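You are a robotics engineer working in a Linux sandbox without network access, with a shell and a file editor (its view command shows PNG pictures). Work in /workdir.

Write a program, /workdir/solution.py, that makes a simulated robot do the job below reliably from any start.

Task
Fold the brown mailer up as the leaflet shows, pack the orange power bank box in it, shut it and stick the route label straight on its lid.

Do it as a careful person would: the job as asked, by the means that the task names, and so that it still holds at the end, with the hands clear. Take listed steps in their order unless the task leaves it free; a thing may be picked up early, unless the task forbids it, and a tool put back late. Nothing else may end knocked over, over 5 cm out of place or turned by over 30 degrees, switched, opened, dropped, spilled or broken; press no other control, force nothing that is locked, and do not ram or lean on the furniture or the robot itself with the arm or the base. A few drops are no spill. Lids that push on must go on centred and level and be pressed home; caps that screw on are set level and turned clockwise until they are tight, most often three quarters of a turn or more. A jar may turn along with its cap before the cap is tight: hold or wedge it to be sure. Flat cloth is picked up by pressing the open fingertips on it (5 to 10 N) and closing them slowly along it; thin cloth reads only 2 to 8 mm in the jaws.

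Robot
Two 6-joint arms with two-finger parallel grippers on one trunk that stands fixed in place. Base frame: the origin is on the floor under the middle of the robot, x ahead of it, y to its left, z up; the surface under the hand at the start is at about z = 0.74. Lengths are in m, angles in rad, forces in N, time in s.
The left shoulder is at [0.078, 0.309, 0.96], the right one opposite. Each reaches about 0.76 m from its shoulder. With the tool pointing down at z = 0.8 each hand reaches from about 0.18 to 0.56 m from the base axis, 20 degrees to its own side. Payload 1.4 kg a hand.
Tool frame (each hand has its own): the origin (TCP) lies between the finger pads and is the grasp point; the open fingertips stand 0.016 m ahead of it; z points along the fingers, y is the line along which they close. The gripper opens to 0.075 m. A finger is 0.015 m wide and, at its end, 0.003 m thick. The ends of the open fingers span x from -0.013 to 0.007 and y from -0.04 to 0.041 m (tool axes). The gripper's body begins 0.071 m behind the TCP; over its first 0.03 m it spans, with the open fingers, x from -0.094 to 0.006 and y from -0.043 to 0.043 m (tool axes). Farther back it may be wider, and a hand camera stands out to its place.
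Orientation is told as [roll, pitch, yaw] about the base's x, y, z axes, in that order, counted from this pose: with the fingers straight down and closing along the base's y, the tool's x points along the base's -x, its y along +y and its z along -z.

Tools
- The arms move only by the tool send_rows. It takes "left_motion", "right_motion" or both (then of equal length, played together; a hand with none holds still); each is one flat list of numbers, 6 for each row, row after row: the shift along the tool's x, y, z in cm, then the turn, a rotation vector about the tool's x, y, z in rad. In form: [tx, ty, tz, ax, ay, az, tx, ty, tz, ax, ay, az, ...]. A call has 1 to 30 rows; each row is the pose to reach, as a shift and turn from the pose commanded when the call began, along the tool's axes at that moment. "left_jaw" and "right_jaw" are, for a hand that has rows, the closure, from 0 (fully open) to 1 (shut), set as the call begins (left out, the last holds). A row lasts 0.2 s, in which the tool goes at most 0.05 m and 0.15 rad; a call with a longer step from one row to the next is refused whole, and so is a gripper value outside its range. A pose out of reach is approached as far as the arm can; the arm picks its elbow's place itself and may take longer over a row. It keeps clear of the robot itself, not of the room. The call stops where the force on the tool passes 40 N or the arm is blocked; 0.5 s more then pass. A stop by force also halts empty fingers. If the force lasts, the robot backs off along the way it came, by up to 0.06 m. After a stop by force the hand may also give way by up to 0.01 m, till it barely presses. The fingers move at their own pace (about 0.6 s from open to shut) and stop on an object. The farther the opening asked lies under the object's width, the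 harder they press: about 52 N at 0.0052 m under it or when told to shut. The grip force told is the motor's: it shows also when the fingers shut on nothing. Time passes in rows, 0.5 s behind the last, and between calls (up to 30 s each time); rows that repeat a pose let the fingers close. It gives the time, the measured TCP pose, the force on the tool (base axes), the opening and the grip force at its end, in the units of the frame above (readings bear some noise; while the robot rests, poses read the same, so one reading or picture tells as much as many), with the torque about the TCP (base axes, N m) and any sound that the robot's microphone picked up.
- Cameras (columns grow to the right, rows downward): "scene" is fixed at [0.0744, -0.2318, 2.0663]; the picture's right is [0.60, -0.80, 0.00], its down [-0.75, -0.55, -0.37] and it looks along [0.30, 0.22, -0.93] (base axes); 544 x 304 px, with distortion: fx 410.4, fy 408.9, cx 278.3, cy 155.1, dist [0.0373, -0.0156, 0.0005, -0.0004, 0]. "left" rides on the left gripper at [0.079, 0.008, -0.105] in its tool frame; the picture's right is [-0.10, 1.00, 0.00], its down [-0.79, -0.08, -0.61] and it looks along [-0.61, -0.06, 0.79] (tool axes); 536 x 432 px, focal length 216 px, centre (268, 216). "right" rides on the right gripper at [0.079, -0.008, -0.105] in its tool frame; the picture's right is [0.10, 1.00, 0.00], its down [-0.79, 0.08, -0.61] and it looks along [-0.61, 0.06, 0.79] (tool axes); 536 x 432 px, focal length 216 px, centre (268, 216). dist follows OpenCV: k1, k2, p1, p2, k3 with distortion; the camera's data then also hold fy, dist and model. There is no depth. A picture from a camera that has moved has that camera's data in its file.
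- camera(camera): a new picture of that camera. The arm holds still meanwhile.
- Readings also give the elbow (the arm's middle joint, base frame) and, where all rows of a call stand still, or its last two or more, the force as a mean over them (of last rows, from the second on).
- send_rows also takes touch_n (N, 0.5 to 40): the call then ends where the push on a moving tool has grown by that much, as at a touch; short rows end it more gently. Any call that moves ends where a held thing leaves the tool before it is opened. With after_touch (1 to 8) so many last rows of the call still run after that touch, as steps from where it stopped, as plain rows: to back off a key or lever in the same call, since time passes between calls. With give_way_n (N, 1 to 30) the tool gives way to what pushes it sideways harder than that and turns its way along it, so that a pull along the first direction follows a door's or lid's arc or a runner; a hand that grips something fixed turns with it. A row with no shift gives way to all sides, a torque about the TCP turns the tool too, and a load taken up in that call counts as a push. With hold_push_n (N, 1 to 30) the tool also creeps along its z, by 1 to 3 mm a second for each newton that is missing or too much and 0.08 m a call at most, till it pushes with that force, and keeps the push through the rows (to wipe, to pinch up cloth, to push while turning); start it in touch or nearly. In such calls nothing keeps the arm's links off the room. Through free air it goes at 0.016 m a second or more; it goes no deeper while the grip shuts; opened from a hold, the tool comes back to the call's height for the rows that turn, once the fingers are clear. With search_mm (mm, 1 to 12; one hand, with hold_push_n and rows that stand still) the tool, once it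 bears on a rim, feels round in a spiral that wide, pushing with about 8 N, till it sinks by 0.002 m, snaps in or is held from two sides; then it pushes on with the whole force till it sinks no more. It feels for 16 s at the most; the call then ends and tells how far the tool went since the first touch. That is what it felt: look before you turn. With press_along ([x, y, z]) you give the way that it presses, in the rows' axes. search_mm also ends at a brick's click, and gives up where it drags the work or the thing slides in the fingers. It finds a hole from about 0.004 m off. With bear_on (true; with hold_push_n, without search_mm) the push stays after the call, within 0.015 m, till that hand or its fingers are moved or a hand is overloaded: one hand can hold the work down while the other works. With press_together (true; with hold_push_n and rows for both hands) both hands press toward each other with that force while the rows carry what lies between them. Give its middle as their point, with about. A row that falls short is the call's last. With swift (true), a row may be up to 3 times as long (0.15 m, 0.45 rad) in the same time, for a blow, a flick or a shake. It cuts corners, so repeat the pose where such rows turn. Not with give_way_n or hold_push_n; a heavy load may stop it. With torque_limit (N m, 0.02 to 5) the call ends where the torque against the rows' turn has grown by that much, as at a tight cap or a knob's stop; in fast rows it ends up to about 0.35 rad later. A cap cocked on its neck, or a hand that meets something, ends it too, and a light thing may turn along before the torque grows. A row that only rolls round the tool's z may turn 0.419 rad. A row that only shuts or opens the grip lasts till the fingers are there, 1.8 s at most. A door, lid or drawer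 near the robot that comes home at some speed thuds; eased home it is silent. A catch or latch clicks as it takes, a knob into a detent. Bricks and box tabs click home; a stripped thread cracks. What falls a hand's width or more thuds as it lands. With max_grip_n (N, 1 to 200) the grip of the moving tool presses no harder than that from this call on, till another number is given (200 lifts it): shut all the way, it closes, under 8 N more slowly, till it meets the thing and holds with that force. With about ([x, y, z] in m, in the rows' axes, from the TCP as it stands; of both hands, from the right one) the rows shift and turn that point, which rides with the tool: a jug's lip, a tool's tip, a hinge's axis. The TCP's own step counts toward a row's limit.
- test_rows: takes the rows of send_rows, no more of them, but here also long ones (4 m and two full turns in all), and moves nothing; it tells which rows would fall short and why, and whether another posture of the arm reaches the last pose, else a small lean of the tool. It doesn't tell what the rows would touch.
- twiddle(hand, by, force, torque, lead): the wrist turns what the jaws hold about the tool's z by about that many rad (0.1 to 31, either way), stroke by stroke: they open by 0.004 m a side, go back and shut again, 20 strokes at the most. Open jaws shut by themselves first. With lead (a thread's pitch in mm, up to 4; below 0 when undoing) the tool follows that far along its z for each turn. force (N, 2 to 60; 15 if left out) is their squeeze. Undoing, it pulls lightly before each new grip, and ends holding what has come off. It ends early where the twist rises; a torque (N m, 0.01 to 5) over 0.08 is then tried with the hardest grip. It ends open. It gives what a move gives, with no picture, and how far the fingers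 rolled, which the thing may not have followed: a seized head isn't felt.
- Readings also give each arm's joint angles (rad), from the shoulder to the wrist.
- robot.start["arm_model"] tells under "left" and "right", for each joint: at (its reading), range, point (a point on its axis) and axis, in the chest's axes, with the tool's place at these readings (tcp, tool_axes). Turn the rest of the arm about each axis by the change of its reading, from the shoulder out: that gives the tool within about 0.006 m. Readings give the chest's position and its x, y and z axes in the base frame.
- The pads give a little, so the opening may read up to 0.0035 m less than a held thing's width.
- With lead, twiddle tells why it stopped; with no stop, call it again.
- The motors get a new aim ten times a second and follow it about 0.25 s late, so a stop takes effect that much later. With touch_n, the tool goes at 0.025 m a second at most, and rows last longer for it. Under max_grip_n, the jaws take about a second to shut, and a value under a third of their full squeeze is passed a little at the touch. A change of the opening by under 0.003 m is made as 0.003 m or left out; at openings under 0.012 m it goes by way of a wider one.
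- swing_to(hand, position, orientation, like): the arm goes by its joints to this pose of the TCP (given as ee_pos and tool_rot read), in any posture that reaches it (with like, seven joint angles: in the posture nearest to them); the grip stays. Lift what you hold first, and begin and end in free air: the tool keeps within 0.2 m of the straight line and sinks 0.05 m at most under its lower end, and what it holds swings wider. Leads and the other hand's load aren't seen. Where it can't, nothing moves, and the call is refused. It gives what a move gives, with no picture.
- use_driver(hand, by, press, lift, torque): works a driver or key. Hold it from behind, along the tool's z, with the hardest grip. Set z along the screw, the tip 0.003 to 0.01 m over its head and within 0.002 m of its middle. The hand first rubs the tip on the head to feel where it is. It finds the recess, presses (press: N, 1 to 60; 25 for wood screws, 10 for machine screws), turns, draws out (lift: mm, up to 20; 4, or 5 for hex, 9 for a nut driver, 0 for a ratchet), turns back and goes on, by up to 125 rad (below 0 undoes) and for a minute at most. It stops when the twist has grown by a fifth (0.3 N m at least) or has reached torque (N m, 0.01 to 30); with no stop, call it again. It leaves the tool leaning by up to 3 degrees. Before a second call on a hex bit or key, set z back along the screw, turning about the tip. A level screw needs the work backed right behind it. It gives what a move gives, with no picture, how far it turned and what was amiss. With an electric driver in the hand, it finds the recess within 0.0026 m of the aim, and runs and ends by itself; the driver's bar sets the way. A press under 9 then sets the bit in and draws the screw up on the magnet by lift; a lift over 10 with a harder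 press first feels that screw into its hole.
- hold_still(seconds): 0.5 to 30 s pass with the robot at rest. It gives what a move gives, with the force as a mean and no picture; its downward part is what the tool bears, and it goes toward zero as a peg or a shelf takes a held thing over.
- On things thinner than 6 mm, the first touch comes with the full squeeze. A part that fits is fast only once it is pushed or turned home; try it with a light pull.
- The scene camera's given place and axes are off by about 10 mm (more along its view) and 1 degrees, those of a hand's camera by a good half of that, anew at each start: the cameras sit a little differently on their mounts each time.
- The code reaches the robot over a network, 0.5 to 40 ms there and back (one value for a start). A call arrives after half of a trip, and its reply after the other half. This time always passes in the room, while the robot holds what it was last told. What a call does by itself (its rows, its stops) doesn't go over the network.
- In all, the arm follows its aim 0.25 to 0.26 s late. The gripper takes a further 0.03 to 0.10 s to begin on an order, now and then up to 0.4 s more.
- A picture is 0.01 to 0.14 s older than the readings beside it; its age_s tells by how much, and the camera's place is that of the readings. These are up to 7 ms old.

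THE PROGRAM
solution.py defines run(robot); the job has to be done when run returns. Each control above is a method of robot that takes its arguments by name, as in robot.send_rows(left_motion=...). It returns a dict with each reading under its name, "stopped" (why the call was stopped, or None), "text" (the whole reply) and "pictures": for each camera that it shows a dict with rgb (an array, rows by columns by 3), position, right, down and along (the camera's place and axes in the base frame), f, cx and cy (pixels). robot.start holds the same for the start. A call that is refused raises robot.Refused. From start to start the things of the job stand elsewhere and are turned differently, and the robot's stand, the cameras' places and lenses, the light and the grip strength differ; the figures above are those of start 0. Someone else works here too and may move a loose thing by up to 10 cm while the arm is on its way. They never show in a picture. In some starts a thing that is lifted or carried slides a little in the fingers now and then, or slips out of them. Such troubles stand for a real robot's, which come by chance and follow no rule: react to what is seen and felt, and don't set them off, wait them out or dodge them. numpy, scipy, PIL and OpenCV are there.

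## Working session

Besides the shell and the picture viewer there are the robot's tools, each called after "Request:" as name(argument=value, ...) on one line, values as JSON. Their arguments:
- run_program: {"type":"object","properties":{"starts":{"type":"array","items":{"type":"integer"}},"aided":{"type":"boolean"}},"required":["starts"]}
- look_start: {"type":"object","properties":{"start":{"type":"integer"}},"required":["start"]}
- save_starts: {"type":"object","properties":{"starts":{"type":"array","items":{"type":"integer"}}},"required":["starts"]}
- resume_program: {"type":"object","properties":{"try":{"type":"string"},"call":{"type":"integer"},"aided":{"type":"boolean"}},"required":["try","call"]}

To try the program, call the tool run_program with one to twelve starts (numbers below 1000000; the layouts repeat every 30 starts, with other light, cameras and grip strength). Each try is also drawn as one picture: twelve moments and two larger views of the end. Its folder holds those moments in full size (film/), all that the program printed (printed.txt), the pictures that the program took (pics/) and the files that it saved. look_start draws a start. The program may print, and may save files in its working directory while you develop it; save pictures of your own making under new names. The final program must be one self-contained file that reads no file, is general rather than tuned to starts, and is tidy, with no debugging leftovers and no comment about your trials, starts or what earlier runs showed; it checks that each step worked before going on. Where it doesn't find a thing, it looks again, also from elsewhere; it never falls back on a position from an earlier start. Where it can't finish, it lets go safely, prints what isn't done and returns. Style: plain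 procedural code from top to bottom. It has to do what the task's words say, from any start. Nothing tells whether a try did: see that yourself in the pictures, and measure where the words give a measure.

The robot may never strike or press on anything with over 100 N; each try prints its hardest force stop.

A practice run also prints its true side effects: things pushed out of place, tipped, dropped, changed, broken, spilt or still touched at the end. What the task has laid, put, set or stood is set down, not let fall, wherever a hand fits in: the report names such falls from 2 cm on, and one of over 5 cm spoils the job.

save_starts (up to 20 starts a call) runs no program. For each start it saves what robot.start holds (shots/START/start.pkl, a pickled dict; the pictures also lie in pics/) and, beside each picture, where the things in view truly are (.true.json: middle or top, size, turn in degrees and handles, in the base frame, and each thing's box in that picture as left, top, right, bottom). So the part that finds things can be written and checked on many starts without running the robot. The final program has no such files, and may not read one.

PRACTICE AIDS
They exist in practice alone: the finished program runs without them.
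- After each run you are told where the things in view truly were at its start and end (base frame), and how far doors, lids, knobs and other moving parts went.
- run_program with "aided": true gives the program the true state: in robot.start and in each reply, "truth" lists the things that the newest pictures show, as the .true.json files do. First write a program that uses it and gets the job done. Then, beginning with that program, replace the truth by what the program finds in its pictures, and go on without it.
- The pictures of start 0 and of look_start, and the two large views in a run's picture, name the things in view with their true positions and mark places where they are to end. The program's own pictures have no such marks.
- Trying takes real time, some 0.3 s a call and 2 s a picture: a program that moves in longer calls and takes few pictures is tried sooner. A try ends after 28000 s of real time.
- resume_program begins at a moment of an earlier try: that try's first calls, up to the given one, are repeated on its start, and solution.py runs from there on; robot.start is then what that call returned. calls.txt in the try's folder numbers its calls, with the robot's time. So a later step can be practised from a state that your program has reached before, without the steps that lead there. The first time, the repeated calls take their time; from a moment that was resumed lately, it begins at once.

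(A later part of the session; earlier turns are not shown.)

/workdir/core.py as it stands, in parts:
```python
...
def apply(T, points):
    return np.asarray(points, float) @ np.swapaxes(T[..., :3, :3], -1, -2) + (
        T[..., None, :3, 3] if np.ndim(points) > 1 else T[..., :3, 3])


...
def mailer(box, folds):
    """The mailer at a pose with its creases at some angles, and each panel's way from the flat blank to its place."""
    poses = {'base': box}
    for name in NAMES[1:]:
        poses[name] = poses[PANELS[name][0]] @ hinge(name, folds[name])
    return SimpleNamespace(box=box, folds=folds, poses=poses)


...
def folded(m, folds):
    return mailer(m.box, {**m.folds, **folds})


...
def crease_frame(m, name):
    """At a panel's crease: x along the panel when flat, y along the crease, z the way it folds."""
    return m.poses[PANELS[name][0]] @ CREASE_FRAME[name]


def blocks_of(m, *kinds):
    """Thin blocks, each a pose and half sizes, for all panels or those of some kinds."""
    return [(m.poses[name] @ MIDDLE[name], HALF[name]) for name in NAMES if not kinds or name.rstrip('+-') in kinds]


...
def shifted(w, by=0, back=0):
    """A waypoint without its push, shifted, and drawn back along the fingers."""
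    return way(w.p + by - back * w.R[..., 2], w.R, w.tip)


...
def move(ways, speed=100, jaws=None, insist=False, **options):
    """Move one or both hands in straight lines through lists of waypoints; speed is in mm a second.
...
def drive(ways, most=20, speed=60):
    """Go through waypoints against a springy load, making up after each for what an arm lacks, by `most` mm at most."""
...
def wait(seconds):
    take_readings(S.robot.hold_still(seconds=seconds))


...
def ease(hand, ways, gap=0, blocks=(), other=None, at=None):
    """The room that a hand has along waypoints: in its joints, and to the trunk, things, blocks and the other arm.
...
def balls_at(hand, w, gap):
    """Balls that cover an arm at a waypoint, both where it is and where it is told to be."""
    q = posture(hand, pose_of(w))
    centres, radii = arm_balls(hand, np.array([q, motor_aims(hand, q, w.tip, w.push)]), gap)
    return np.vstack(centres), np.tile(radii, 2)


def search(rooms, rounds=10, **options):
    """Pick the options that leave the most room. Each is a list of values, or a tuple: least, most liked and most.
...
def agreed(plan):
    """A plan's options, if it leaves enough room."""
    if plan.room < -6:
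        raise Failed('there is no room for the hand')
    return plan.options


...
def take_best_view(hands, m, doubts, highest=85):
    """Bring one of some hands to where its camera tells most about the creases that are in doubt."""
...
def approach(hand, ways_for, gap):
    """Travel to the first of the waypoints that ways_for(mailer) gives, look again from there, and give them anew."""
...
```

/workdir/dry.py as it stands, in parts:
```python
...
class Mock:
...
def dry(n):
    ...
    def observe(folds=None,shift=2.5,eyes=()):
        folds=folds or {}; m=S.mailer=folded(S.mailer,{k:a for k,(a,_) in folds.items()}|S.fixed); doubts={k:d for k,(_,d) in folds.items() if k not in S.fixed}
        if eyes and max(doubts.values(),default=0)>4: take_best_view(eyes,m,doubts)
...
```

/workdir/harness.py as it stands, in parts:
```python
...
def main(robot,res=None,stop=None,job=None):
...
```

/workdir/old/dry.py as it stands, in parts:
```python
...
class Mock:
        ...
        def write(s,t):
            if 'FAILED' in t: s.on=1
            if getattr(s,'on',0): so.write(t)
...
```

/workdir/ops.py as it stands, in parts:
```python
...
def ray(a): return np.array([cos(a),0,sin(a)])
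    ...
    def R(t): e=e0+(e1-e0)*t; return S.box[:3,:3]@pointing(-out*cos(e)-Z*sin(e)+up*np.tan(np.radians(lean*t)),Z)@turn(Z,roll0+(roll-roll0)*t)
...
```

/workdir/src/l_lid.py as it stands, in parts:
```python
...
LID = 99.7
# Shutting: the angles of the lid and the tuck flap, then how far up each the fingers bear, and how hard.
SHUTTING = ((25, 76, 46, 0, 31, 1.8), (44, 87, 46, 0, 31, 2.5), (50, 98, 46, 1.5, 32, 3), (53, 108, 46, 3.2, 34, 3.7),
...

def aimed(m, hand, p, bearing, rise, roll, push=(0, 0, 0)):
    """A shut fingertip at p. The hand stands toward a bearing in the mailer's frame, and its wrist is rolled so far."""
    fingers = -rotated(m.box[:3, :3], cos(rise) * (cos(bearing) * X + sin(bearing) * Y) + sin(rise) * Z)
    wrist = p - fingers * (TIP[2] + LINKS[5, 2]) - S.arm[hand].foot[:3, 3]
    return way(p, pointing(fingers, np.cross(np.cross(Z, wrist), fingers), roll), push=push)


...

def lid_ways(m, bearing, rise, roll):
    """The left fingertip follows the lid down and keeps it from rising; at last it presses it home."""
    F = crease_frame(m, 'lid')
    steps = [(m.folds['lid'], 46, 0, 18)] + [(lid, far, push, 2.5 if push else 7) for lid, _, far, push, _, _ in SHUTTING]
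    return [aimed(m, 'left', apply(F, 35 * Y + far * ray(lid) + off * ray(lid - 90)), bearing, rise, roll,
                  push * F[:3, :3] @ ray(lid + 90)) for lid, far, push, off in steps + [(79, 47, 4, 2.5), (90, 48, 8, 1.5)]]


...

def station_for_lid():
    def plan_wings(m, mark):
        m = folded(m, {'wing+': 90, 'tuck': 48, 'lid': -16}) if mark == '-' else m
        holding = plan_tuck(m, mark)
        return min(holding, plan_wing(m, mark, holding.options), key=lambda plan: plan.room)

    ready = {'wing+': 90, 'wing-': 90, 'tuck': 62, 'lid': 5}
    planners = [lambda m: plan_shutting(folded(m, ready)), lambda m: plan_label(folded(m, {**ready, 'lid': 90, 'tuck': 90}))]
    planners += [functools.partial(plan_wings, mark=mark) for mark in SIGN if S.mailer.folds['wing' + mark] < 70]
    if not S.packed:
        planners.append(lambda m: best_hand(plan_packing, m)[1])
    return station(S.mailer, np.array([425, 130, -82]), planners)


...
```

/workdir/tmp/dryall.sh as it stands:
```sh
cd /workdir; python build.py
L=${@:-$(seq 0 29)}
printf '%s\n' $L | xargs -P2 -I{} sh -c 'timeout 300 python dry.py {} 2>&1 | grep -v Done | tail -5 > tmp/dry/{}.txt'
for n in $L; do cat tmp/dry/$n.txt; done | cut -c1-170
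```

Request:
run_program(starts=[2,7,10,22], aided=true)

```text
start 2: the program ran to its end; ended at 1363 s after 827 calls; force stops 1, the hardest at 40 N; side effects: none; picture: runs/089_start2/film.png
truly, at the start (base frame, m): brown mailer middle [0.454, 0.114, 0.741], turned 174.0 degrees; orange power bank box middle [0.335, 0.403, 0.755], turned -104.0 degrees; brown mailer inside top [0.453, 0.11, 0.743], turned 174.0 degrees; route label middle [0.546, -0.262, 0.815], turned -60.0 degrees; brown mailer right front ear middle [0.355, 0.204, 0.741], turned to -0.0 degrees (shut 90.0, open 0.0); brown mailer right wall top middle [0.304, 0.129, 0.741], turned to -0.0 degrees (shut 90.0, open 0.0); brown mailer right outer wall middle [0.336, 0.126, 0.741], turned to -0.0 degrees (shut 90.0, open 0.0); brown mailer right inner wall middle [0.272, 0.132, 0.741], turned to -0.0 degrees (shut 90.0, open 0.0); brown mailer front wall middle [0.462, 0.194, 0.741], turned to 0.0 degrees (shut 90.0, open 0.0); brown mailer right back ear middle [0.339, 0.046, 0.741], turned to 0.0 degrees (shut 90.0, open 0.0); brown mailer back wall middle [0.446, 0.033, 0.741], turned to -0.0 degrees (shut 90.0, open 0.0); brown mailer left front ear middle [0.568, 0.183, 0.741], turned to -0.0 degrees (shut 90.0, open 0.0); brown mailer right lid wing middle [0.34, -0.036, 0.741], turned to 0.0 degrees (shut 90.0, open 0.0); brown mailer left outer wall middle [0.571, 0.103, 0.741], turned to -0.0 degrees (shut 90.0, open 0.0); label feeder middle [0.586, -0.239, 0.777], turned -60.0 degrees; brown mailer tuck flap middle [0.43, -0.121, 0.741], turned to -0.0 degrees (shut 90.0, open 0.0)
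truly, at the end (base frame, m): brown mailer middle [0.506, 0.218, 0.741], turned -73.0 degrees; orange power bank box middle [0.494, 0.214, 0.758], turned -76.0 degrees; route label middle [0.546, -0.262, 0.815], turned -60.0 degrees; brown mailer left lid wing middle [0.482, 0.291, 0.812], turned to 88.5 degrees (shut 90.0, open 0.0); brown mailer left wall top middle [0.482, 0.299, 0.801], turned to 82.7 degrees (shut 90.0, open 0.0); brown mailer left outer wall middle [0.481, 0.302, 0.771], turned to 89.6 degrees (shut 90.0, open 0.0); brown mailer tuck flap middle [0.454, 0.202, 0.85], turned to 55.9 degrees (shut 90.0, open 0.0)
truly, parts that move: brown mailer right front ear turns from 90 (shut) to 0 (open) degrees: -0 at the start, -7 to 168.2 on the way, 89.5 at the end; brown mailer right wall top turns from 90 (shut) to 0 (open) degrees: -0 at the start, -0 to 99.1 on the way, 80.3 at the end; brown mailer right outer wall turns from 90 (shut) to 0 (open) degrees: -0 at the start, -0 to 90.5 on the way, 89.6 at the end; brown mailer right inner wall turns from 90 (shut) to 0 (open) degrees: -0 at the start, -0 to 110 on the way, 98.9 at the end; brown mailer front wall turns from 90 (shut) to 0 (open) degrees: 0 at the start, 0 to 139.9 on the way, 90.6 at the end; brown mailer right back ear turns from 90 (shut) to 0 (open) degrees: 0 at the start, -75.9 to 160.3 on the way, 89.4 at the end; brown mailer back wall turns from 90 (shut) to 0 (open) degrees: -0 at the start, -6.1 to 160.3 on the way, 91.3 at the end; brown mailer left front ear turns from 90 (shut) to 0 (open) degrees: -0 at the start, -7 to 164 on the way, 89.5 at the end
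141 carry_by_front went wrong: stopped in row 1 (left hand): the force on the tool passed its limit at 40 N (the readings are from after the stop); the commanded pose is now the measured one
620 shut_lid went wrong: the mailer was moved
659 shut_lid went wrong: the mailer was moved
819 Not done: the mailer is not packed and shut

start 7: the program ran to its end; ended at 1266 s after 735 calls; force stops 0; side effects: none; picture: runs/089_start7/film.png
truly, at the start (base frame, m): brown mailer middle [0.474, 0.016, 0.741], turned -40.0 degrees; orange power bank box middle [0.337, 0.327, 0.755], turned -91.0 degrees; brown mailer inside top [0.477, 0.019, 0.743], turned -40.0 degrees; route label middle [0.498, -0.277, 0.815], turned -53.0 degrees; brown mailer front wall middle [0.422, -0.046, 0.741], turned to 0.0 degrees (shut 90.0, open 0.0); brown mailer left front ear middle [0.341, 0.024, 0.741], turned to -0.0 degrees (shut 90.0, open 0.0); brown mailer left inner wall middle [0.334, 0.134, 0.741], turned to -0.0 degrees (shut 90.0, open 0.0); brown mailer left wall top middle [0.359, 0.113, 0.741], turned to -0.0 degrees (shut 90.0, open 0.0); brown mailer left outer wall middle [0.384, 0.092, 0.741], turned to -0.0 degrees (shut 90.0, open 0.0); brown mailer right front ear middle [0.505, -0.114, 0.741], turned to -0.0 degrees (shut 90.0, open 0.0); brown mailer left back ear middle [0.443, 0.146, 0.741], turned to 0.0 degrees (shut 90.0, open 0.0); label feeder middle [0.535, -0.25, 0.777], turned -53.0 degrees; brown mailer right outer wall middle [0.565, -0.06, 0.741], turned to -0.0 degrees (shut 90.0, open 0.0); brown mailer left lid wing middle [0.502, 0.202, 0.741], turned to 0.0 degrees (shut 90.0, open 0.0); brown mailer right wall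 top middle [0.59, -0.081, 0.741], turned to -0.0 degrees (shut 90.0, open 0.0); brown mailer back wall middle [0.526, 0.078, 0.741], turned to -0.0 degrees (shut 90.0, open 0.0)
truly, at the end (base frame, m): brown mailer middle [0.519, 0.087, 0.741], turned -94.0 degrees; orange power bank box middle [0.505, 0.086, 0.758], turned 82.0 degrees; route label middle [0.498, -0.277, 0.815], turned -53.0 degrees
truly, parts that move: brown mailer front wall turns from 90 (shut) to 0 (open) degrees: 0 at the start, 0 to 140.3 on the way, 90.8 at the end; brown mailer left front ear turns from 90 (shut) to 0 (open) degrees: -0 at the start, -7.8 to 158.9 on the way, 89.5 at the end; brown mailer left inner wall turns from 90 (shut) to 0 (open) degrees: -0 at the start, -0 to 100.7 on the way, 95.5 at the end; brown mailer left wall top turns from 90 (shut) to 0 (open) degrees: -0 at the start, -0 to 99.4 on the way, 83.8 at the end; brown mailer left outer wall turns from 90 (shut) to 0 (open) degrees: -0 at the start, -0 to 90.4 on the way, 89.6 at the end; brown mailer right front ear turns from 90 (shut) to 0 (open) degrees: -0 at the start, -7.8 to 166.7 on the way, 89.5 at the end; brown mailer left back ear turns from 90 (shut) to 0 (open) degrees: 0 at the start, -75.5 to 157.1 on the way, 89.5 at the end; brown mailer right outer wall turns from 90 (shut) to 0 (open) degrees: -0 at the start, -0 to 90.6 on the way, 89.6 at the end
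517 shut_lid went wrong: the mailer was moved
577 shut_lid went wrong: the mailer was moved
616 shut_lid went wrong: the mailer was moved
634 carry_by_side went wrong: the left hand got no proper grip
727 Not done: the mailer is not packed and shut

start 10: the program ran to its end; ended at 1282 s after 771 calls; force stops 1, the hardest at 40 N; side effects: none; picture: runs/089_start10/film.png
truly, at the start (base frame, m): brown mailer middle [0.482, 0.03, 0.741], turned -65.0 degrees; orange power bank box middle [0.493, 0.362, 0.755], turned -67.0 degrees; brown mailer inside top [0.485, 0.032, 0.743], turned -65.0 degrees; route label middle [0.625, -0.289, 0.815], turned -60.0 degrees; brown mailer left front ear middle [0.365, 0.095, 0.741], turned to -0.0 degrees (shut 90.0, open 0.0); brown mailer left wall top middle [0.419, 0.167, 0.741], turned to -0.0 degrees (shut 90.0, open 0.0); brown mailer left inner wall middle [0.406, 0.196, 0.741], turned to -0.0 degrees (shut 90.0, open 0.0); brown mailer left outer wall middle [0.433, 0.137, 0.741], turned to -0.0 degrees (shut 90.0, open 0.0); brown mailer front wall middle [0.408, -0.004, 0.741], turned to 0.0 degrees (shut 90.0, open 0.0); brown mailer left back ear middle [0.509, 0.161, 0.741], turned to 0.0 degrees (shut 90.0, open 0.0); brown mailer back wall middle [0.555, 0.064, 0.741], turned to -0.0 degrees (shut 90.0, open 0.0); brown mailer right front ear middle [0.454, -0.101, 0.741], turned to -0.0 degrees (shut 90.0, open 0.0); brown mailer left lid wing middle [0.587, 0.186, 0.741], turned to 0.0 degrees (shut 90.0, open 0.0); brown mailer right outer wall middle [0.531, -0.077, 0.741], turned to -0.0 degrees (shut 90.0, open 0.0); brown mailer lid middle [0.628, 0.097, 0.741],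 turned to -0.0 degrees (shut 90.0, open 0.0); brown mailer right back ear middle [0.599, -0.035, 0.741], turned to 0.0 degrees (shut 90.0, open 0.0)
truly, at the end (base frame, m): brown mailer middle [0.576, 0.142, 0.741], turned -85.0 degrees; orange power bank box middle [0.557, 0.146, 0.758], turned 92.0 degrees; route label middle [0.625, -0.289, 0.815], turned -60.0 degrees
truly, parts that move: brown mailer left front ear turns from 90 (shut) to 0 (open) degrees: -0 at the start, -8.4 to 161.4 on the way, 89.4 at the end; brown mailer left wall top turns from 90 (shut) to 0 (open) degrees: -0 at the start, -0.1 to 99.5 on the way, 84 at the end; brown mailer left inner wall turns from 90 (shut) to 0 (open) degrees: -0 at the start, -0.1 to 110.2 on the way, 95.2 at the end; brown mailer left outer wall turns from 90 (shut) to 0 (open) degrees: -0 at the start, -0 to 90.4 on the way, 89.5 at the end; brown mailer front wall turns from 90 (shut) to 0 (open) degrees: 0 at the start, 0 to 140.5 on the way, 90.6 at the end; brown mailer left back ear turns from 90 (shut) to 0 (open) degrees: 0 at the start, -78.6 to 156.4 on the way, 89.5 at the end; brown mailer back wall turns from 90 (shut) to 0 (open) degrees: -0 at the start, -0.3 to 161.1 on the way, 89.7 at the end; brown mailer right front ear turns from 90 (shut) to 0 (open) degrees: -0 at the start, -8.4 to 157.6 on the way, 89.5 at the end
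150 carry_by_front went wrong: stopped in row 1 (right hand): the force on the tool passed its limit at 40 N (the readings are from after the stop); the commanded pose is now the measured one
489 fold_wing went wrong: the left hand got no proper grip
606 shut_lid went wrong: the mailer was moved
728 shut_lid went wrong: the mailer was moved
745 carry_by_side went wrong: the left hand got no proper grip
759 carry_by_side went wrong: the left hand got no proper grip
767 Not done: the mailer is not packed and shut

start 22: the program ran to its end; ended at 1284 s after 765 calls; force stops 1, the hardest at 40 N; side effects: none; picture: runs/089_start22/film.png
truly, at the start (base frame, m): brown mailer middle [0.358, -0.009, 0.741], turned -56.0 degrees; orange power bank box middle [0.404, 0.321, 0.755], turned 10.0 degrees; brown mailer inside top [0.361, -0.006, 0.743], turned -56.0 degrees; route label middle [0.483, -0.341, 0.815], turned -88.0 degrees; brown mailer left wall top middle [0.274, 0.117, 0.741], turned to -0.0 degrees (shut 90.0, open 0.0); brown mailer left outer wall middle [0.293, 0.09, 0.741], turned to -0.0 degrees (shut 90.0, open 0.0); brown mailer left back ear middle [0.365, 0.125, 0.741], turned to 0.0 degrees (shut 90.0, open 0.0); brown mailer left inner wall middle [0.257, 0.144, 0.741], turned to -0.0 degrees (shut 90.0, open 0.0); brown mailer left front ear middle [0.232, 0.037, 0.741], turned to -0.0 degrees (shut 90.0, open 0.0); brown mailer left lid wing middle [0.437, 0.162, 0.741], turned to 0.0 degrees (shut 90.0, open 0.0); brown mailer back wall middle [0.426, 0.036, 0.741], turned to -0.0 degrees (shut 90.0, open 0.0); brown mailer front wall middle [0.291, -0.053, 0.741], turned to 0.0 degrees (shut 90.0, open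 0.0); brown mailer lid middle [0.492, 0.08, 0.741], turned to -0.0 degrees (shut 90.0, open 0.0); brown mailer tuck flap middle [0.555, 0.122, 0.741], turned to -0.0 degrees (shut 90.0, open 0.0); brown mailer right back ear middle [0.484, -0.054, 0.741], turned to 0.0 degrees (shut 90.0, open 0.0); brown mailer right outer wall middle [0.423, -0.107, 0.741], turned to -0.0 degrees (shut 90.0, open 0.0)
truly, at the end (base frame, m): brown mailer middle [0.472, 0.209, 0.741], turned -93.0 degrees; orange power bank box middle [0.465, 0.206, 0.758], turned -94.0 degrees; route label middle [0.483, -0.341, 0.815], turned -88.0 degrees; brown mailer tuck flap middle [0.417, 0.212, 0.849], turned to 56.9 degrees (shut 90.0, open 0.0); brown mailer left lid wing middle [0.473, 0.286, 0.812], turned to 90.9 degrees (shut 90.0, open 0.0); brown mailer left wall top middle [0.477, 0.294, 0.801], turned to 79.2 degrees (shut 90.0, open 0.0); brown mailer left outer wall middle [0.477, 0.297, 0.771], turned to 89.6 degrees (shut 90.0, open 0.0); brown mailer left inner wall middle [0.477, 0.29, 0.773], turned to 99.9 degrees (shut 90.0, open 0.0); brown mailer front wall middle [0.421, 0.212, 0.771], turned to 90.8 degrees (shut 90.0, open 0.0); label feeder middle [0.529, -0.34, 0.777], turned -88.0 degrees; brown mailer lid middle [0.481, 0.208, 0.83], turned to 53.3 degrees (shut 90.0, open 0.0)
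truly, parts that move: brown mailer left wall top turns from 90 (shut) to 0 (open) degrees: -0 at the start, -0 to 85.1 on the way, 79.2 at the end; brown mailer left outer wall turns from 90 (shut) to 0 (open) degrees: -0 at the start, -0.1 to 90.5 on the way, 89.6 at the end; brown mailer left back ear turns from 90 (shut) to 0 (open) degrees: 0 at the start, -78.9 to 165.5 on the way, 89.5 at the end; brown mailer left inner wall turns from 90 (shut) to 0 (open) degrees: -0 at the start, -0 to 106.5 on the way, 99.9 at the end; brown mailer left front ear turns from 90 (shut) to 0 (open) degrees: -0 at the start, -7.5 to 164.1 on the way, 89.5 at the end; brown mailer left lid wing turns from 90 (shut) to 0 (open) degrees: 0 at the start, 0 to 155.7 on the way, 90.9 at the end; brown mailer back wall turns from 90 (shut) to 0 (open) degrees: -0 at the start, -0.1 to 161.3 on the way, 91.2 at the end; brown mailer front wall turns from 90 (shut) to 0 (open) degrees: 0 at the start, 0 to 140.1 on the way, 90.8 at the end
300 nudge_back went wrong: stopped in row 24 (left hand): the force on the tool passed its limit at 40 N (the readings are from after the stop); the commanded pose is now the measured one
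468 pack_bank went wrong: the power bank box is not where it was
758 Not done: the mailer is not packed and shut
```

```bash
cd /workdir; for s in 2 7 10 22; do echo "--- $s"; grep '^==\|^!!' runs/089_start$s/log.txt | cut -c1-70 | awk '{printf "%s:%s%s ", $2,$3,($1=="!!"?"!":"")} END{print ""}'; done
```

```text
--- 2
79:park_bank 90:pinch_front 104:pinch_front 118:pinch_front 131:carry_by_front 141:carry_by_front! 151:pinch_front 165:carry_by_front 193:carry_by_front 221:fold_front 237:raise_back 264:fold_back 293:carry_by_front 308:fold_ear 332:fold_ear 348:nudge_back 355:roll_side 403:let_go 406:carry_by_side 418:fold_ear 434:fold_ear 450:roll_side 493:let_go 496:pack_bank 516:fold_wing 543:fold_wing 571:shut_lid 594:shut_lid 615:shut_lid 620:shut_lid! 632:shut_lid 654:shut_lid 659:shut_lid! 671:shut_lid 693:shut_lid 714:shut_lid 735:shut_lid 756:shut_lid 777:shut_lid 798:shut_lid 819:Not! 
--- 7
79:park_bank 90:pinch_front 104:pinch_front 117:pinch_front 130:carry_by_front 160:fold_front 177:raise_back 204:fold_back 233:carry_by_front 248:fold_ear 272:fold_ear 288:nudge_back 295:roll_side 328:let_go 331:carry_by_side 343:fold_ear 359:fold_ear 375:roll_side 409:let_go 412:pack_bank 433:fold_wing 460:fold_wing 488:shut_lid 512:shut_lid 517:shut_lid! 529:shut_lid 551:shut_lid 572:shut_lid 577:shut_lid! 589:shut_lid 611:shut_lid 616:shut_lid! 628:carry_by_side 634:carry_by_side! 642:shut_lid 664:shut_lid 685:shut_lid 706:shut_lid 727:Not! 
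--- 10
79:park_bank 90:pinch_front 104:pinch_front 118:pinch_front 132:carry_by_front 150:carry_by_front! 160:carry_by_front 187:fold_front 204:raise_back 231:fold_back 260:carry_by_front 275:fold_ear 299:fold_ear 315:nudge_back 322:roll_side 365:let_go 368:carry_by_side 382:fold_ear 398:fold_ear 414:roll_side 459:let_go 462:pack_bank 482:fold_wing 489:fold_wing! 502:fold_wing 529:fold_wing 558:shut_lid 580:shut_lid 601:shut_lid 606:shut_lid! 617:shut_lid 639:shut_lid 660:shut_lid 681:shut_lid 702:shut_lid 723:shut_lid 728:shut_lid! 739:carry_by_side 745:carry_by_side! 753:carry_by_side 759:carry_by_side! 767:Not! 
--- 22
79:park_bank 90:pinch_front 103:pinch_front 116:pinch_front 130:pinch_front 144:carry_by_front 171:fold_front 186:raise_back 213:fold_back 242:carry_by_front 257:fold_ear 282:fold_ear 299:nudge_back 300:nudge_back! 314:roll_side 364:let_go 367:carry_by_side 381:fold_ear 397:fold_ear 413:roll_side 456:carry_by_side 460:let_go 463:pack_bank 468:pack_bank! 475:pack_bank 492:fold_wing 519:fold_wing 547:shut_lid 569:shut_lid 590:shut_lid 611:shut_lid 632:shut_lid 653:shut_lid 674:shut_lid 695:shut_lid 716:shut_lid 737:shut_lid 758:Not! 
```

```bash
cd /workdir; cat tmp/lg.sh; for s in 2 7 10 22; do n=$(grep -m1 '^==.*shut_lid' runs/089_start$s/log.txt | awk '{print $2}'); echo "--- $s"; awk -v n=$n '$1=="=="&&$2==n{f=1;c=0} f{print; if($1=="==")c++; if(c==2)exit}' runs/089_start$s/log.txt | sed 's/pack_and_shut:[0-9]*>//; s/shut_lid>//' | cut -c1-150; done
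```

```text
# lg.sh run start from to
awk -v a=$3 -v b=$4 '{n=($1=="=="||$1=="!!"||$1=="obs")?$2:$1; if(n+0>0)c=n+0; if(c>=a&&c<=b)print}' /workdir/runs/$1_start$2/log.txt | sed -E 's/>(reach|approach|travel|observe|take_best_view)//g; s/>move//; s/^ +//' | cut -c1-${5:-170}
--- 2
== 571 shut_lid at (408,197,-92) t=962 cpu=76
    plan 12 bearing=167 rise=59 roll=19 bearing=-36 rise=39 roll=-110
  572 reach>make_room>park>travel r(702,-184,235)e(-0,0,1)g24/0 
  573 reach>travel l(-37,66,107)e(0,1,-0)g0/42 
  574 approach>reach>travel r(-14,18,192)e(-2,-1,-1)g0/41 
  575 approach>reach>travel r(-17,16,193)e(-4,1,1)g0/41 
  obs 578 slr err(0,-1,0) wi-88/82
  579 move l(-36,66,107)e(0,0,-1)g0/41 r(-15,17,176)e(-0,0,0)g0/41 
  580 drive>move l(-35,40,105)e(2,-0,0)g0/42 r(-13,-21,146)e(2,-1,-4)g0/41 li=23 tu=80
  581 drive>move l(-34,29,99)e(5,-0,1)g0/41 r(-14,-39,124)e(6,-1,8)g0/42 li=37 tu=88
  582 drive>move l(-35,19,93)e(2,0,1)g0/41 r(-12,-47,97)e(-1,-3,-3)g0/41 li=51 tu=98
  583 drive>move l(-35,16,88)e(-0,1,-2)g0/41 r(-17,-46,92)e(-2,1,2)g0/41 li=59 tu=100
  584 drive>move l(-34,15,87)e(-0,-0,-2)g0/41 r(-25,-45,93)e(-4,10,8)g0/41 
  585 drive>move l(-35,15,88)e(3,0,3)g0/41 r(-27,-48,88)e(-6,12,14)g0/42 
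  586 drive>move l(-34,14,88)e(5,-1,8)g0/41 r(-26,-53,74)e(-7,11,9)g0/41 
  587 move l(-34,11,81)e(6,-1,9)g0/41 r(-20,-82,83)e(-5,4,-4)g0/41 li=68 tu=64
  588 move l(-35,8,66)e(5,-0,4)g0/41 li=85 tu=53
  589 wait tu=51
  590 move l(-34,6,108)e(3,-1,1)g0/41 li=62 tu=55
  591 take_best_view>travel r(103,-76,93)e(-1,0,1)g0/41 li=54 tu=64 box(21,25,15) bank(423,174,758,-78,0)
  obs 594 slr err(-0,-0,-0) tu64/88 wi-88/83
== 594 shut_lid at (431,174,-77) t=1006 cpu=79
--- 7
== 488 shut_lid at (419,116,-93) t=851 cpu=70
    plan 19 bearing=170 rise=54 roll=15 bearing=-37 rise=50 roll=-110
  489 reach>make_room>park>travel r(628,-185,234)e(2,-3,-0)g24/0 
  490 reach>make_room>park>travel r(625,-187,234)e(0,0,0)g24/0 
  491 reach>travel l(-37,62,103)e(-2,1,-5)g0/39 
  492 approach>reach>travel r(291,103,192)e(68,-311,-1)g0/38 L0:57 
  493 approach>reach>travel r(-17,17,193)e(-2,1,1)g0/39 
  obs 496 slr err(-1,-1,0) 
  497 move l(-36,64,108)e(-0,-0,-0)g0/38 r(-14,15,177)e(0,-2,1)g0/38 
  498 drive>move l(-37,37,105)e(-1,1,0)g0/39 r(-15,-20,148)e(3,-0,-1)g0/38 li=27 tu=72
  499 drive>move l(-36,24,98)e(1,1,-1)g0/39 r(-15,-41,125)e(4,-0,10)g0/39 li=43 tu=81
  500 drive>move l(-36,7,92)e(-1,0,0)g0/39 r(-14,-52,99)e(3,-2,-1)g0/39 li=58 tu=86 box(1,9,-0) bank(421,112,758,86,0)
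  501 drive>move l(-37,2,86)e(-3,1,-4)g0/38 r(-15,-56,86)e(-1,-2,-3)g0/38 li=65
  502 drive>move l(-37,-6,86)e(-5,2,-4)g0/38 r(-17,-57,87)e(-1,2,3)g0/38 li=69 tu=79 box(-1,7,1) bank(427,113,758,87,0)
  503 drive>move l(-37,-11,81)e(-4,3,-4)g0/38 r(-18,-59,79)e(3,2,5)g0/39 li=74 tu=73 box(-0,4,1) bank(430,113,758,88,0)
  504 drive>move l(-37,-14,76)e(-1,4,-4)g0/39 r(-20,-62,74)e(7,4,9)g0/38 li=78 tu=69 box(-1,3,0)
  505 move l(-37,-17,68)e(-3,3,-4)g0/39 r(-19,-98,86)e(-2,2,-1)g0/39 li=84 tu=59 box(-1,-2,1)
  506 move l(-37,-17,65)e(-0,4,3)g0/38 fr=91 li=86 tu=48
  507 wait tu=44
  508 move l(-35,-11,108)e(6,2,1)g0/38 li=55 tu=51
  509 take_best_view>travel l(-124,-52,106)e(-2,3,-0)g0/38 li=53 bank(429,116,758,89,0)
  obs 512 slr err(-2,-2,-0) tu51/82
== 512 shut_lid at (438,121,-89) t=897 cpu=72
--- 10
== 558 shut_lid at (423,195,-92) t=950 cpu=78
    plan 6 bearing=176 rise=59 roll=14 bearing=-35 rise=38 roll=-63
  559 reach>make_room>park>travel r(700,-199,234)e(0,1,-0)g24/0 
  560 reach>travel l(-37,64,105)e(-1,-0,-3)g0/37 
  561 approach>reach>travel r(-21,30,199)e(-5,3,-0)g0/38 
  obs 564 slr err(-1,0,0) tu61/42
  565 move l(-36,67,106)e(1,-0,-2)g0/38 r(-15,23,180)e(-0,-1,-4)g0/37 
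  566 drive>move l(-35,39,104)e(0,-1,-1)g0/38 r(-15,-18,152)e(3,-1,3)g0/37 li=23 tu=76
  567 drive>move l(-35,23,98)e(-0,-1,-0)g0/37 r(-14,-40,120)e(5,-1,5)g0/38 li=42 tu=93
  568 drive>move l(-35,8,91)e(-1,0,-1)g0/37 r(-13,-53,95)e(1,-3,-5)g0/36 li=58 tu=91 box(-1,9,1) bank(423,197,758,91,0)
  569 drive>move l(-35,2,87)e(-2,2,-3)g0/37 r(-13,-56,88)e(-0,-3,-2)g0/37 li=62 tu=88 box(-1,4,1) bank(426,198,758,92,0)
  570 drive>move l(-35,-4,85)e(-5,2,-4)g0/37 r(-15,-55,85)e(0,0,0)g0/37 li=67 tu=86 box(-1,4,1) bank(429,199,758,92,0)
  571 drive>move l(-35,-10,83)e(-3,3,-2)g0/37 r(-18,-60,80)e(3,2,6)g0/37 li=71 tu=77 box(-1,5,1) bank(433,199,758,92,0)
  572 drive>move l(-35,-11,76)e(-1,3,-4)g0/37 r(-18,-61,72)e(5,3,8)g0/37 li=77 tu=70
  573 move l(-35,-12,69)e(2,3,-3)g0/37 r(-22,-98,86)e(-2,4,-1)g0/37 li=82 tu=61
  574 move l(-35,-11,65)e(4,3,3)g0/37 li=86 tu=45
  575 wait tu=42
  576 move l(-34,-11,108)e(5,1,1)g0/37 li=54 tu=49
  577 take_best_view>travel r(95,-79,148)e(1,1,1)g0/37 box(2,5,8) bank(437,195,758,100,0)
  obs 580 slr err(-0,-2,1) tu50/84
== 580 shut_lid at (448,195,-79) t=993 cpu=81
--- 22
== 547 shut_lid at (427,199,-93) t=930 cpu=90
    plan 20 bearing=179 rise=59 roll=17 bearing=-39 rise=50 roll=-110
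  548 reach>make_room>park>travel r(710,-189,234)e(3,0,0)g24/0 
  549 reach>travel l(-31,56,103)e(-7,-3,-5)g0/35 
  550 approach>reach>travel r(-13,14,196)e(-3,-1,4)g0/35 
  obs 553 slr err(1,-2,0) wi+92/87
  554 move l(-28,57,106)e(-7,-6,-2)g0/35 r(-11,14,184)e(1,-3,8)g0/36 
  555 drive>move l(-33,36,107)e(-0,-1,2)g0/35 r(-11,-22,146)e(2,-3,-3)g0/35 li=24 tu=78
  556 drive>move l(-34,26,99)e(4,0,0)g0/35 r(-11,-39,123)e(7,-3,7)g0/35 li=38 tu=89
  557 drive>move l(-34,13,94)e(-3,0,2)g0/34 r(-10,-47,98)e(-0,-4,-2)g0/35 li=52 tu=99
  558 drive>move l(-35,8,86)e(-6,1,-4)g0/35 r(-18,-49,95)e(-4,4,5)g0/35 li=62 tu=94
  559 drive>move l(-35,1,83)e(-4,3,-6)g0/35 r(-19,-52,89)e(-1,5,5)g0/36 li=68 tu=77 box(-2,10,2) bank(435,198,758,-91,0)
  560 drive>move l(-36,-8,80)e(-5,3,-5)g0/34 r(-19,-55,79)e(2,3,5)g0/36 li=74 box(1,5,1) bank(439,197,758,-90,0)
  561 drive>move l(-35,-10,76)e(-3,3,-4)g0/35 r(-18,-57,72)e(6,3,7)g0/36 li=77 tu=75
  562 move l(-34,-12,69)e(-1,2,-3)g0/34 r(-17,-95,84)e(-2,0,-3)g0/36 li=83 tu=63
  563 move l(-36,-12,66)e(2,3,4)g0/35 fr=91 li=86 tu=49
  564 wait tu=44
  565 move l(-35,-9,109)e(5,3,2)g0/36 li=53 tu=53
  566 take_best_view>travel r(137,-21,117)e(-11,-5,-13)g0/35 box(0,3,1) bank(442,198,758,-90,0)
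  obs 569 slr err(-0,-2,0) tu54/83 wi+92/87
== 569 shut_lid at (445,200,-89) t=976 cpu=92
```

```bash
cd /workdir
python - <<'E'
s=open('/workdir/src/l_lid.py').read()
a=s.index("# Shutting: the angles"); b=s.index("def aimed(")
s=s[:a]+'''# Shutting: the angles of the lid and the tuck flap, how hard the finger bears on the flap, and how hard it draws it down.
SHUTTING = ((24, 76, 1.6, 0), (38, 88, 2.6, 0), (44, 100, 3.5, 0.4), (47, 113, 4.5, 0.8), (49, 114, 4.5, 0.9),
            (55, 114, 4.5, 1.2), (61, 113, 4.3, 1.3), (66, 111, 4, 1.4))


'''+s[b:]
a=s.index("def lid_ways("); b=s.index("def station_for_lid(")
s=s[:a]+'''def touching(w, normal, off=0):
    """A waypoint in the middle of the card, shifted so that the shut fingertips just meet its face, or keep off it."""
    reach_out = np.abs(normal @ w.R[..., :2]) @ [5, 2.8]
    return way(w.p + (CARD / 2 + off + reach_out[..., None]) * normal, w.R, push=w.push)


def backstop_ways(m, bearing, rise, roll):
    """The left fingertip comes up against the back wall, so that the mailer cannot slide away."""
    back = m.box[:3, 1]
    return [touching(aimed(m, 'left', apply(m.box, [-20, 51.5, height]), bearing, rise, roll, -push * back), back, off)
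            for height, off, push in ((55, 24, 0), (44, 10, 0), (44, -3, 1.5))]


def lid_ways(m, bearing, rise, roll):
    """The left fingertip goes from there over the lid, and presses it home."""
    F = crease_frame(m, 'lid')
    return [shifted(backstop_ways(m, bearing, rise, roll)[1], up * Z) for up in (0, 42)] + [
        touching(aimed(m, 'left', apply(F, 30 * Y + 54 * ray(lid)), bearing, rise, roll, push * F[:3, :3] @ ray(lid + 90)),
                 F[:3, :3] @ ray(lid - 90), off) for lid, off, push in ((60, 10, 0), (68, 0, 2.5), (78, 0, 3.5), (90, -1, 8))]


def tuck_in_ways(m, bearing, rise, roll):
    """The right fingertip pulls the lid down by its tuck flap, bends that in, and draws it down behind the front wall."""
    F, begin = crease_frame(m, 'lid'), (m.folds['lid'], m.folds['tuck'])
    steps = [(*begin, 0, 0, 18), (*begin, 0, 0, 1)] + [(max(lid, min(begin[0], 48)), *rest, 0) for lid, *rest in SHUTTING]
    ways = [touching(aimed(m, 'right', apply(F, 20 * Y + LID * ray(lid) + 37 * ray(lid + tuck)), bearing, rise, roll,
                           F[:3, :3] @ (push * ray(lid + tuck + 90) + draw * ray(lid + tuck))), F[:3, :3] @ ray(lid + tuck - 90), off)
            for lid, tuck, push, draw, off in steps + [(66, 105, 2, 0.7, 0)]]
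    return ways + [shifted(ways[-1], 22 * Z - 30 * m.box[:3, 1])]


def plan_shutting(m):
    stages = [blocks_of(folded(m, {'lid': lid, 'tuck': tuck})) for lid, tuck in
              ((m.folds['lid'], m.folds['tuck']), SHUTTING[1][:2], SHUTTING[-1][:2], (90, 90))]

    def left_rooms(**k):
        behind, over = backstop_ways(m, **k), lid_ways(m, **k)
        return [ease('left', ways, 0, blocks) for ways, blocks in zip((behind, over[:4], over[4:]), stages[::2] + stages[3:])]

    def right_rooms(**k):
        ways = tuck_in_ways(m, **k)
        behind, over = (balls_at('left', ways_for(m, **left.options)[i], 0) for ways_for, i in ((backstop_ways, 2), (lid_ways, 4)))
        return [ease('right', ways)] + [ease('right', [ways[i]], 0, blocks, other)
                                        for i, blocks, other in zip((1, 3, -3), stages, (behind, behind, over))]

    left = search(left_rooms, bearing=(100, 140, 180), rise=(25, 45, 70), roll=(-110, 0, 110))
    right = search(right_rooms, bearing=(-85, -60, -25), rise=(30, 45, 65), roll=(-110, 0, 110))
    return SimpleNamespace(room=min(left.room, right.room), options=(left.options, right.options))


def shut_lid():
    left, right = agreed(plan_shutting(S.mailer))
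    move({'left': approach('left', lambda m: backstop_ways(m, **left), 0)}, 40)
    S.arm['left'].busy = True
    tucking = approach('right', lambda m: tuck_in_ways(m, **right), 0)
    pressing = lid_ways(S.mailer, **left)
    S.unsure = ['lid', 'tuck']
    move({'right': tucking[:2]}, 50)
    drive({'right': tucking[2:-2]}, 16, 40)
    move({'right': tucking[-2:-1]}, 40, insist=True)
    move({'left': pressing[:4]}, 80)
    move({'left': pressing[4:5], 'right': tucking[-1:]}, 40)
    move({'left': pressing[5:]}, 30)
    wait(8)
    move({'left': [shifted(pressing[-1], 55 * Z)]})
    S.arm['left'].busy = False
    S.mailer = folded(S.mailer, {'lid': 53, 'tuck': 53})      # where they would spring back to
    take_best_view(HANDS, folded(S.mailer, {'lid': 82, 'tuck': 88}), {'lid': 8}, 28)
    observe({'lid': (76, 14), 'tuck': (75, 14)}, 8)
    if S.mailer.folds['lid'] > 80:
        S.fixed |= {'lid': 90.5, 'tuck': 88, 'wing+': 90, 'wing-': 90}


'''+s[b:]
open('/workdir/src/l_lid.py','w').write(s)
E
sed -i "s/folds=folds or {}; m=S.mailer/folds=dict(folds or {}); folds.update({'lid':(90,14)} if folds.get('lid',(0,))[0]==76 else {}); m=S.mailer/" dry.py
bash tmp/dryall.sh 1 4 7 10; grep -A1 'shut_lid at' tmp/dry/{1,4,7,10}/log.txt | grep -v '^--'
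```

```text
330 The label lies 0 mm and 0 degrees off its place.
1 cabyfr(410,60,0) cabyfr(410,60,0) cabyfr(410,20,-85) cabysi(410,200,-92) low: [] t=700 calls=335 cpu=39
312 The label lies 0 mm and 0 degrees off its place.
4 cabyfr(410,60,0) cabyfr(410,20,-85) cabysi(410,200,-92) cabysi(425,130,-82) low: [] t=669 calls=317 cpu=69
314 The label lies 0 mm and 0 degrees off its place.
7 cabyfr(410,60,0) cabyfr(410,40,-85) cabysi(410,200,-92) cabysi(425,130,-82) low: [] t=685 calls=319 cpu=67
310 The label lies 0 mm and 0 degrees off its place.
10 cabyfr(410,60,0) cabyfr(410,20,-85) cabysi(410,200,-92) low: [] t=688 calls=315 cpu=37
tmp/dry/1/log.txt:== 289 shut_lid at (410,200,-92) t=595 cpu=35
tmp/dry/1/log.txt-    plan 8 bearing=171 rise=45 roll=20 bearing=-52 rise=31 roll=-50
tmp/dry/4/log.txt:== 268 shut_lid at (425,130,-82) t=556 cpu=64
tmp/dry/4/log.txt-    plan 11 bearing=163 rise=44 roll=1 bearing=-60 rise=37 roll=-87
tmp/dry/7/log.txt:== 270 shut_lid at (425,130,-82) t=573 cpu=62
tmp/dry/7/log.txt-    plan 11 bearing=163 rise=44 roll=1 bearing=-60 rise=37 roll=-87
tmp/dry/10/log.txt:== 269 shut_lid at (410,200,-92) t=580 cpu=33
tmp/dry/10/log.txt-    plan 8 bearing=171 rise=45 roll=20 bearing=-52 rise=31 roll=-50
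```

```bash
cd /workdir; cat > solution.py <<'E'
import sys; sys.path.insert(0,'/workdir')
import harness, core
def run(robot):
    n=[0]
    def stop(name,a):
        n[0]+=name=='shut_lid'
        return n[0]>2
    harness.main(robot,res=('089_start7',488),job=harness.stages(2),stop=stop)
E
```

```text
(no output)
```

Request:
resume_program(try="089_start7", call=488, aided=true)

```text
start 7: the program ran to its end; ended at 909 s after 35 calls; force stops 0; side effects: none; picture: runs/090_start7/film.png
truly, at the start (base frame, m): brown mailer middle [0.474, 0.016, 0.741], turned -40.0 degrees; orange power bank box middle [0.337, 0.327, 0.755], turned -91.0 degrees; brown mailer inside top [0.477, 0.019, 0.743], turned -40.0 degrees; route label middle [0.498, -0.277, 0.815], turned -53.0 degrees; brown mailer front wall middle [0.422, -0.046, 0.741], turned to 0.0 degrees (shut 90.0, open 0.0); brown mailer left front ear middle [0.341, 0.024, 0.741], turned to -0.0 degrees (shut 90.0, open 0.0); brown mailer left inner wall middle [0.334, 0.134, 0.741], turned to -0.0 degrees (shut 90.0, open 0.0); brown mailer left wall top middle [0.359, 0.113, 0.741], turned to -0.0 degrees (shut 90.0, open 0.0); brown mailer left outer wall middle [0.384, 0.092, 0.741], turned to -0.0 degrees (shut 90.0, open 0.0); brown mailer right front ear middle [0.505, -0.114, 0.741], turned to -0.0 degrees (shut 90.0, open 0.0); brown mailer left back ear middle [0.443, 0.146, 0.741], turned to 0.0 degrees (shut 90.0, open 0.0); label feeder middle [0.535, -0.25, 0.777], turned -53.0 degrees; brown mailer right outer wall middle [0.565, -0.06, 0.741], turned to -0.0 degrees (shut 90.0, open 0.0); brown mailer left lid wing middle [0.502, 0.202, 0.741], turned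 to 0.0 degrees (shut 90.0, open 0.0); brown mailer right wall top middle [0.59, -0.081, 0.741], turned to -0.0 degrees (shut 90.0, open 0.0); brown mailer back wall middle [0.526, 0.078, 0.741], turned to -0.0 degrees (shut 90.0, open 0.0)
truly, at the end (base frame, m): brown mailer middle [0.398, 0.116, 0.741], turned -88.0 degrees; orange power bank box middle [0.392, 0.114, 0.758], turned 90.0 degrees; brown mailer inside top [0.402, 0.116, 0.743], turned -88.0 degrees; route label middle [0.498, -0.277, 0.815], turned -53.0 degrees; brown mailer left lid wing middle [0.422, 0.193, 0.849], turned to 92.0 degrees (shut 90.0, open 0.0); brown mailer left wall top middle [0.395, 0.201, 0.801], turned to 82.8 degrees (shut 90.0, open 0.0); brown mailer left outer wall middle [0.395, 0.204, 0.771], turned to 89.6 degrees (shut 90.0, open 0.0); brown mailer left inner wall middle [0.395, 0.197, 0.773], turned to 96.4 degrees (shut 90.0, open 0.0); brown mailer tuck flap middle [0.418, 0.117, 0.91], turned to 63.2 degrees (shut 90.0, open 0.0)
truly, parts that move: brown mailer front wall turns from 90 (shut) to 0 (open) degrees: 0 at the start, 0 to 140.3 on the way, 89.5 at the end; brown mailer left front ear turns from 90 (shut) to 0 (open) degrees: -0 at the start, -7.8 to 158.9 on the way, 89.4 at the end; brown mailer left inner wall turns from 90 (shut) to 0 (open) degrees: -0 at the start, -0 to 100.7 on the way, 96.4 at the end; brown mailer left wall top turns from 90 (shut) to 0 (open) degrees: -0 at the start, -0 to 99.4 on the way, 82.8 at the end; brown mailer left outer wall turns from 90 (shut) to 0 (open) degrees: -0 at the start, -0 to 90.4 on the way, 89.6 at the end; brown mailer right front ear turns from 90 (shut) to 0 (open) degrees: -0 at the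 start, -7.8 to 166.7 on the way, 89.4 at the end; brown mailer left back ear turns from 90 (shut) to 0 (open) degrees: 0 at the start, -75.5 to 157.1 on the way, 89.5 at the end; brown mailer right outer wall turns from 90 (shut) to 0 (open) degrees: -0 at the start, -0 to 90.6 on the way, 89.6 at the end
494 shut_lid went wrong: the arm fell short of a pose
511 shut_lid went wrong: the arm fell short of a pose
```

```bash
cd /workdir; bash tmp/lg.sh 090 7 0 515 230 | sed 's/pack_and_shut:[0-9]*>//; s/shut_lid>//'
```

```text
resumed: joints differ 13 err(-1,-1,0) 
== 488 shut_lid at (419,116,-93) t=851 cpu=1
plan 9 bearing=167 rise=45 roll=0 bearing=-58 rise=44 roll=-23
489 shut_lid l(-23,75,48)e(-5,2,-7)g0/38 fr=90 ba=91 li=4 tu=63 fe+=89 be+=90 ou+=90 to+=82 in+=98 wi+=92 fe-=89 be-=90 ou-=90 to-=83 in-=96 wi-=92 bank(412,113,758,86,0) label(498,-277,815,-53,0)
obs 492 slr err(-1,-0,0) 
493 shut_lid l(-21,60,42)e(-4,2,-2)g0/38 box(-1,-9,2) bank(404,114,758,88,0)
494 shut_lid r(-21,28,198)e(1,2,1)g0/38 L3:12  right hand out of reach, approached as far as the arm can: row 18 (row 18: the arm would meet the other arm; short by 0.
!! 494 shut_lid went wrong: the arm fell short of a pose
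495 with_both_hands>back_off r(-24,27,200)e(0,2,2)g0/38 
496 with_both_hands>back_off>set_jaws r(-24,27,200)e(0,2,2)g0/38 
497 with_both_hands>back_off r(-8,-3,231)e(-2,4,-9)g0/38 
498 with_both_hands>back_off l(-19,65,45)e(1,2,1)g0/38 
499 with_both_hands>back_off>set_jaws l(-19,66,45)e(2,2,1)g0/39 
500 with_both_hands>back_off l(-47,75,88)e(1,-0,0)g0/39 
obs 503 slr err(-0,-1,-0) 
504 with_both_hands>park l(-385,-208,236)e(3,1,2)g0/39 
505 with_both_hands>park r(608,-228,248)e(-17,8,14)g0/39 
506 with_both_hands>park>command_anew 
== 506 shut_lid at (410,116,-90) t=879 cpu=5
plan 12 bearing=162 rise=48 roll=7 bearing=-60 rise=47 roll=-21
507 shut_lid l(-15,88,50)e(7,-5,-5)g0/38 
obs 509 sl err(-1,-1,-0) 
510 shut_lid l(-17,59,44)e(-9,-2,0)g0/38 box(0,-13,3) bank(392,114,758,90,0)
511 shut_lid r(-6,38,200)e(6,-13,3)g0/38  right hand out of reach, approached as far as the arm can: row 23 (row 23: the arm would meet the other arm; short by 0.
!! 511 shut_lid went wrong: the arm fell short of a pose
512 with_both_hands>back_off r(-10,43,202)e(5,3,4)g0/39 
513 with_both_hands>back_off>set_jaws r(-11,43,203)e(5,3,5)g0/38 
514 with_both_hands>back_off r(-3,16,238)e(6,9,-6)g0/38 
515 with_both_hands>back_off l(-16,70,49)e(1,-2,5)g0/38 
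```

```bash
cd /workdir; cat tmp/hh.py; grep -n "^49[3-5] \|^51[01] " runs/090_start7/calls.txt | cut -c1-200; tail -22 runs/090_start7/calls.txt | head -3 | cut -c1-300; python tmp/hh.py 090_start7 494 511
```

```text
"""hh.py run call...: gap between the arms by ball model, true and as the robot believes"""
import sys,pickle; sys.path.insert(0,'/workdir')
from core import *
np.set_printoptions(precision=0,suppress=True,linewidth=200)
run=sys.argv[1]
sn=pickle.load(open(f'runs/{run}/snaps.pkl','rb')); M=pickle.load(open(f'runs/{run}/moves.pkl','rb'))
for n in map(int,sys.argv[2:]):
    vars(S).update(sn[max(k for k in sn if k<=n)]['S']); mv={h:[x for x in M if x['hand']==h and x['n']<=n][-1] for h in HANDS}
    for what in ('true','told'):
        B={};T={}
        for h in HANDS:
            q=mv[h]['read']+(misreading(h,mv[h]['read']) if what=='true' else 0); keep=S.arm[h].foot
            if what=='told': S.arm[h].foot=FOOT[h]
            B[h]=arm_balls(h,q,10); T[h]=forward(h,q); S.arm[h].foot=keep
        d=np.linalg.norm(B['left'][0][:,None]-B['right'][0],axis=-1)-B['left'][1][:,None]-B['right'][1]; i,j=np.unravel_index(d.argmin(),d.shape)
        print(n,what,'%.0f'%d.min(),apply(inverse(T['left']),B['left'][0][i]),apply(inverse(T['right']),B['right'][0][j]))
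493:493 857.7 s send_rows
494:494 861.9 s send_rows
495:495 862.8 s send_rows
510:510 887.6 s send_rows
511:511 892.8 s send_rows
502 868.3 s camera
503 868.4 s camera
504 872.6 s send_rows
494 true 38 [ 155.  -75. -243.] [-85.  15. -57.]
494 told 39 [ 100.  -83. -243.] [-85.  15. -57.]
511 true 31 [  96.  -84. -240.] [-85.  15. -57.]
511 told 36 [  90.  -96. -246.] [-80.  25. -80.]
```

```bash
cd /workdir; sed -n '/def oracle/,$p' exp.py | cut -c1-240; ls runs/087_start1 runs/088_start1
```

```text
def oracle():
    for h in HANDS: park(h)
    for h in HANDS: travel(h,posture(h,pose([330,-260*SIDE[h],1000],DOWN)),0)
    rb=S.robot.rb
    M=pickle.load(open('/workdir/runs/086_start1/moves.pkl','rb'))
    T={h:told_pose(h,[x for x in M if x['hand']==h and x['n']<=601][-1]['read']) for h in HANDS}
    def test(tag,rows):
        call={}
        for h in HANDS:
            b=inverse(S.arm[h].command)@np.array(rows[h]); call[h+'_motion']=np.c_[b[:,:3,3]/10,to_rotvec(b[:,:3,:3])].ravel().tolist()
        harness.log('TEST',tag,rb.test_rows(**call)['text'])
    L,R=T['left'],T['right']
    for gap in (0,44):
        set_jaws('right',gap,200)
        for tag,l,r in (('stay',L,R),('left down 30',pose(-30*Z)@L,R),('right up 30',L,pose(30*Z)@R),('right back',L,pose(12*Z)@R@pose(-45*Z)),('right up 60',L,pose(60*Z)@R)):
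            test(f'{gap} {tag}',{'left':[pose([0,100,100])@L,L,l],'right':[R,R,r]})
runs/087_start1:
calls.txt
core.py
film
film.png
log.txt
moves.pkl
oracle.pkl
pics
pics.pkl
printed.txt
snaps.pkl
solution.py

runs/088_start1:
calls.txt
core.py
film
film.png
log.txt
moves.pkl
pics
pics.pkl
printed.txt
snaps.pkl
solution.py
```

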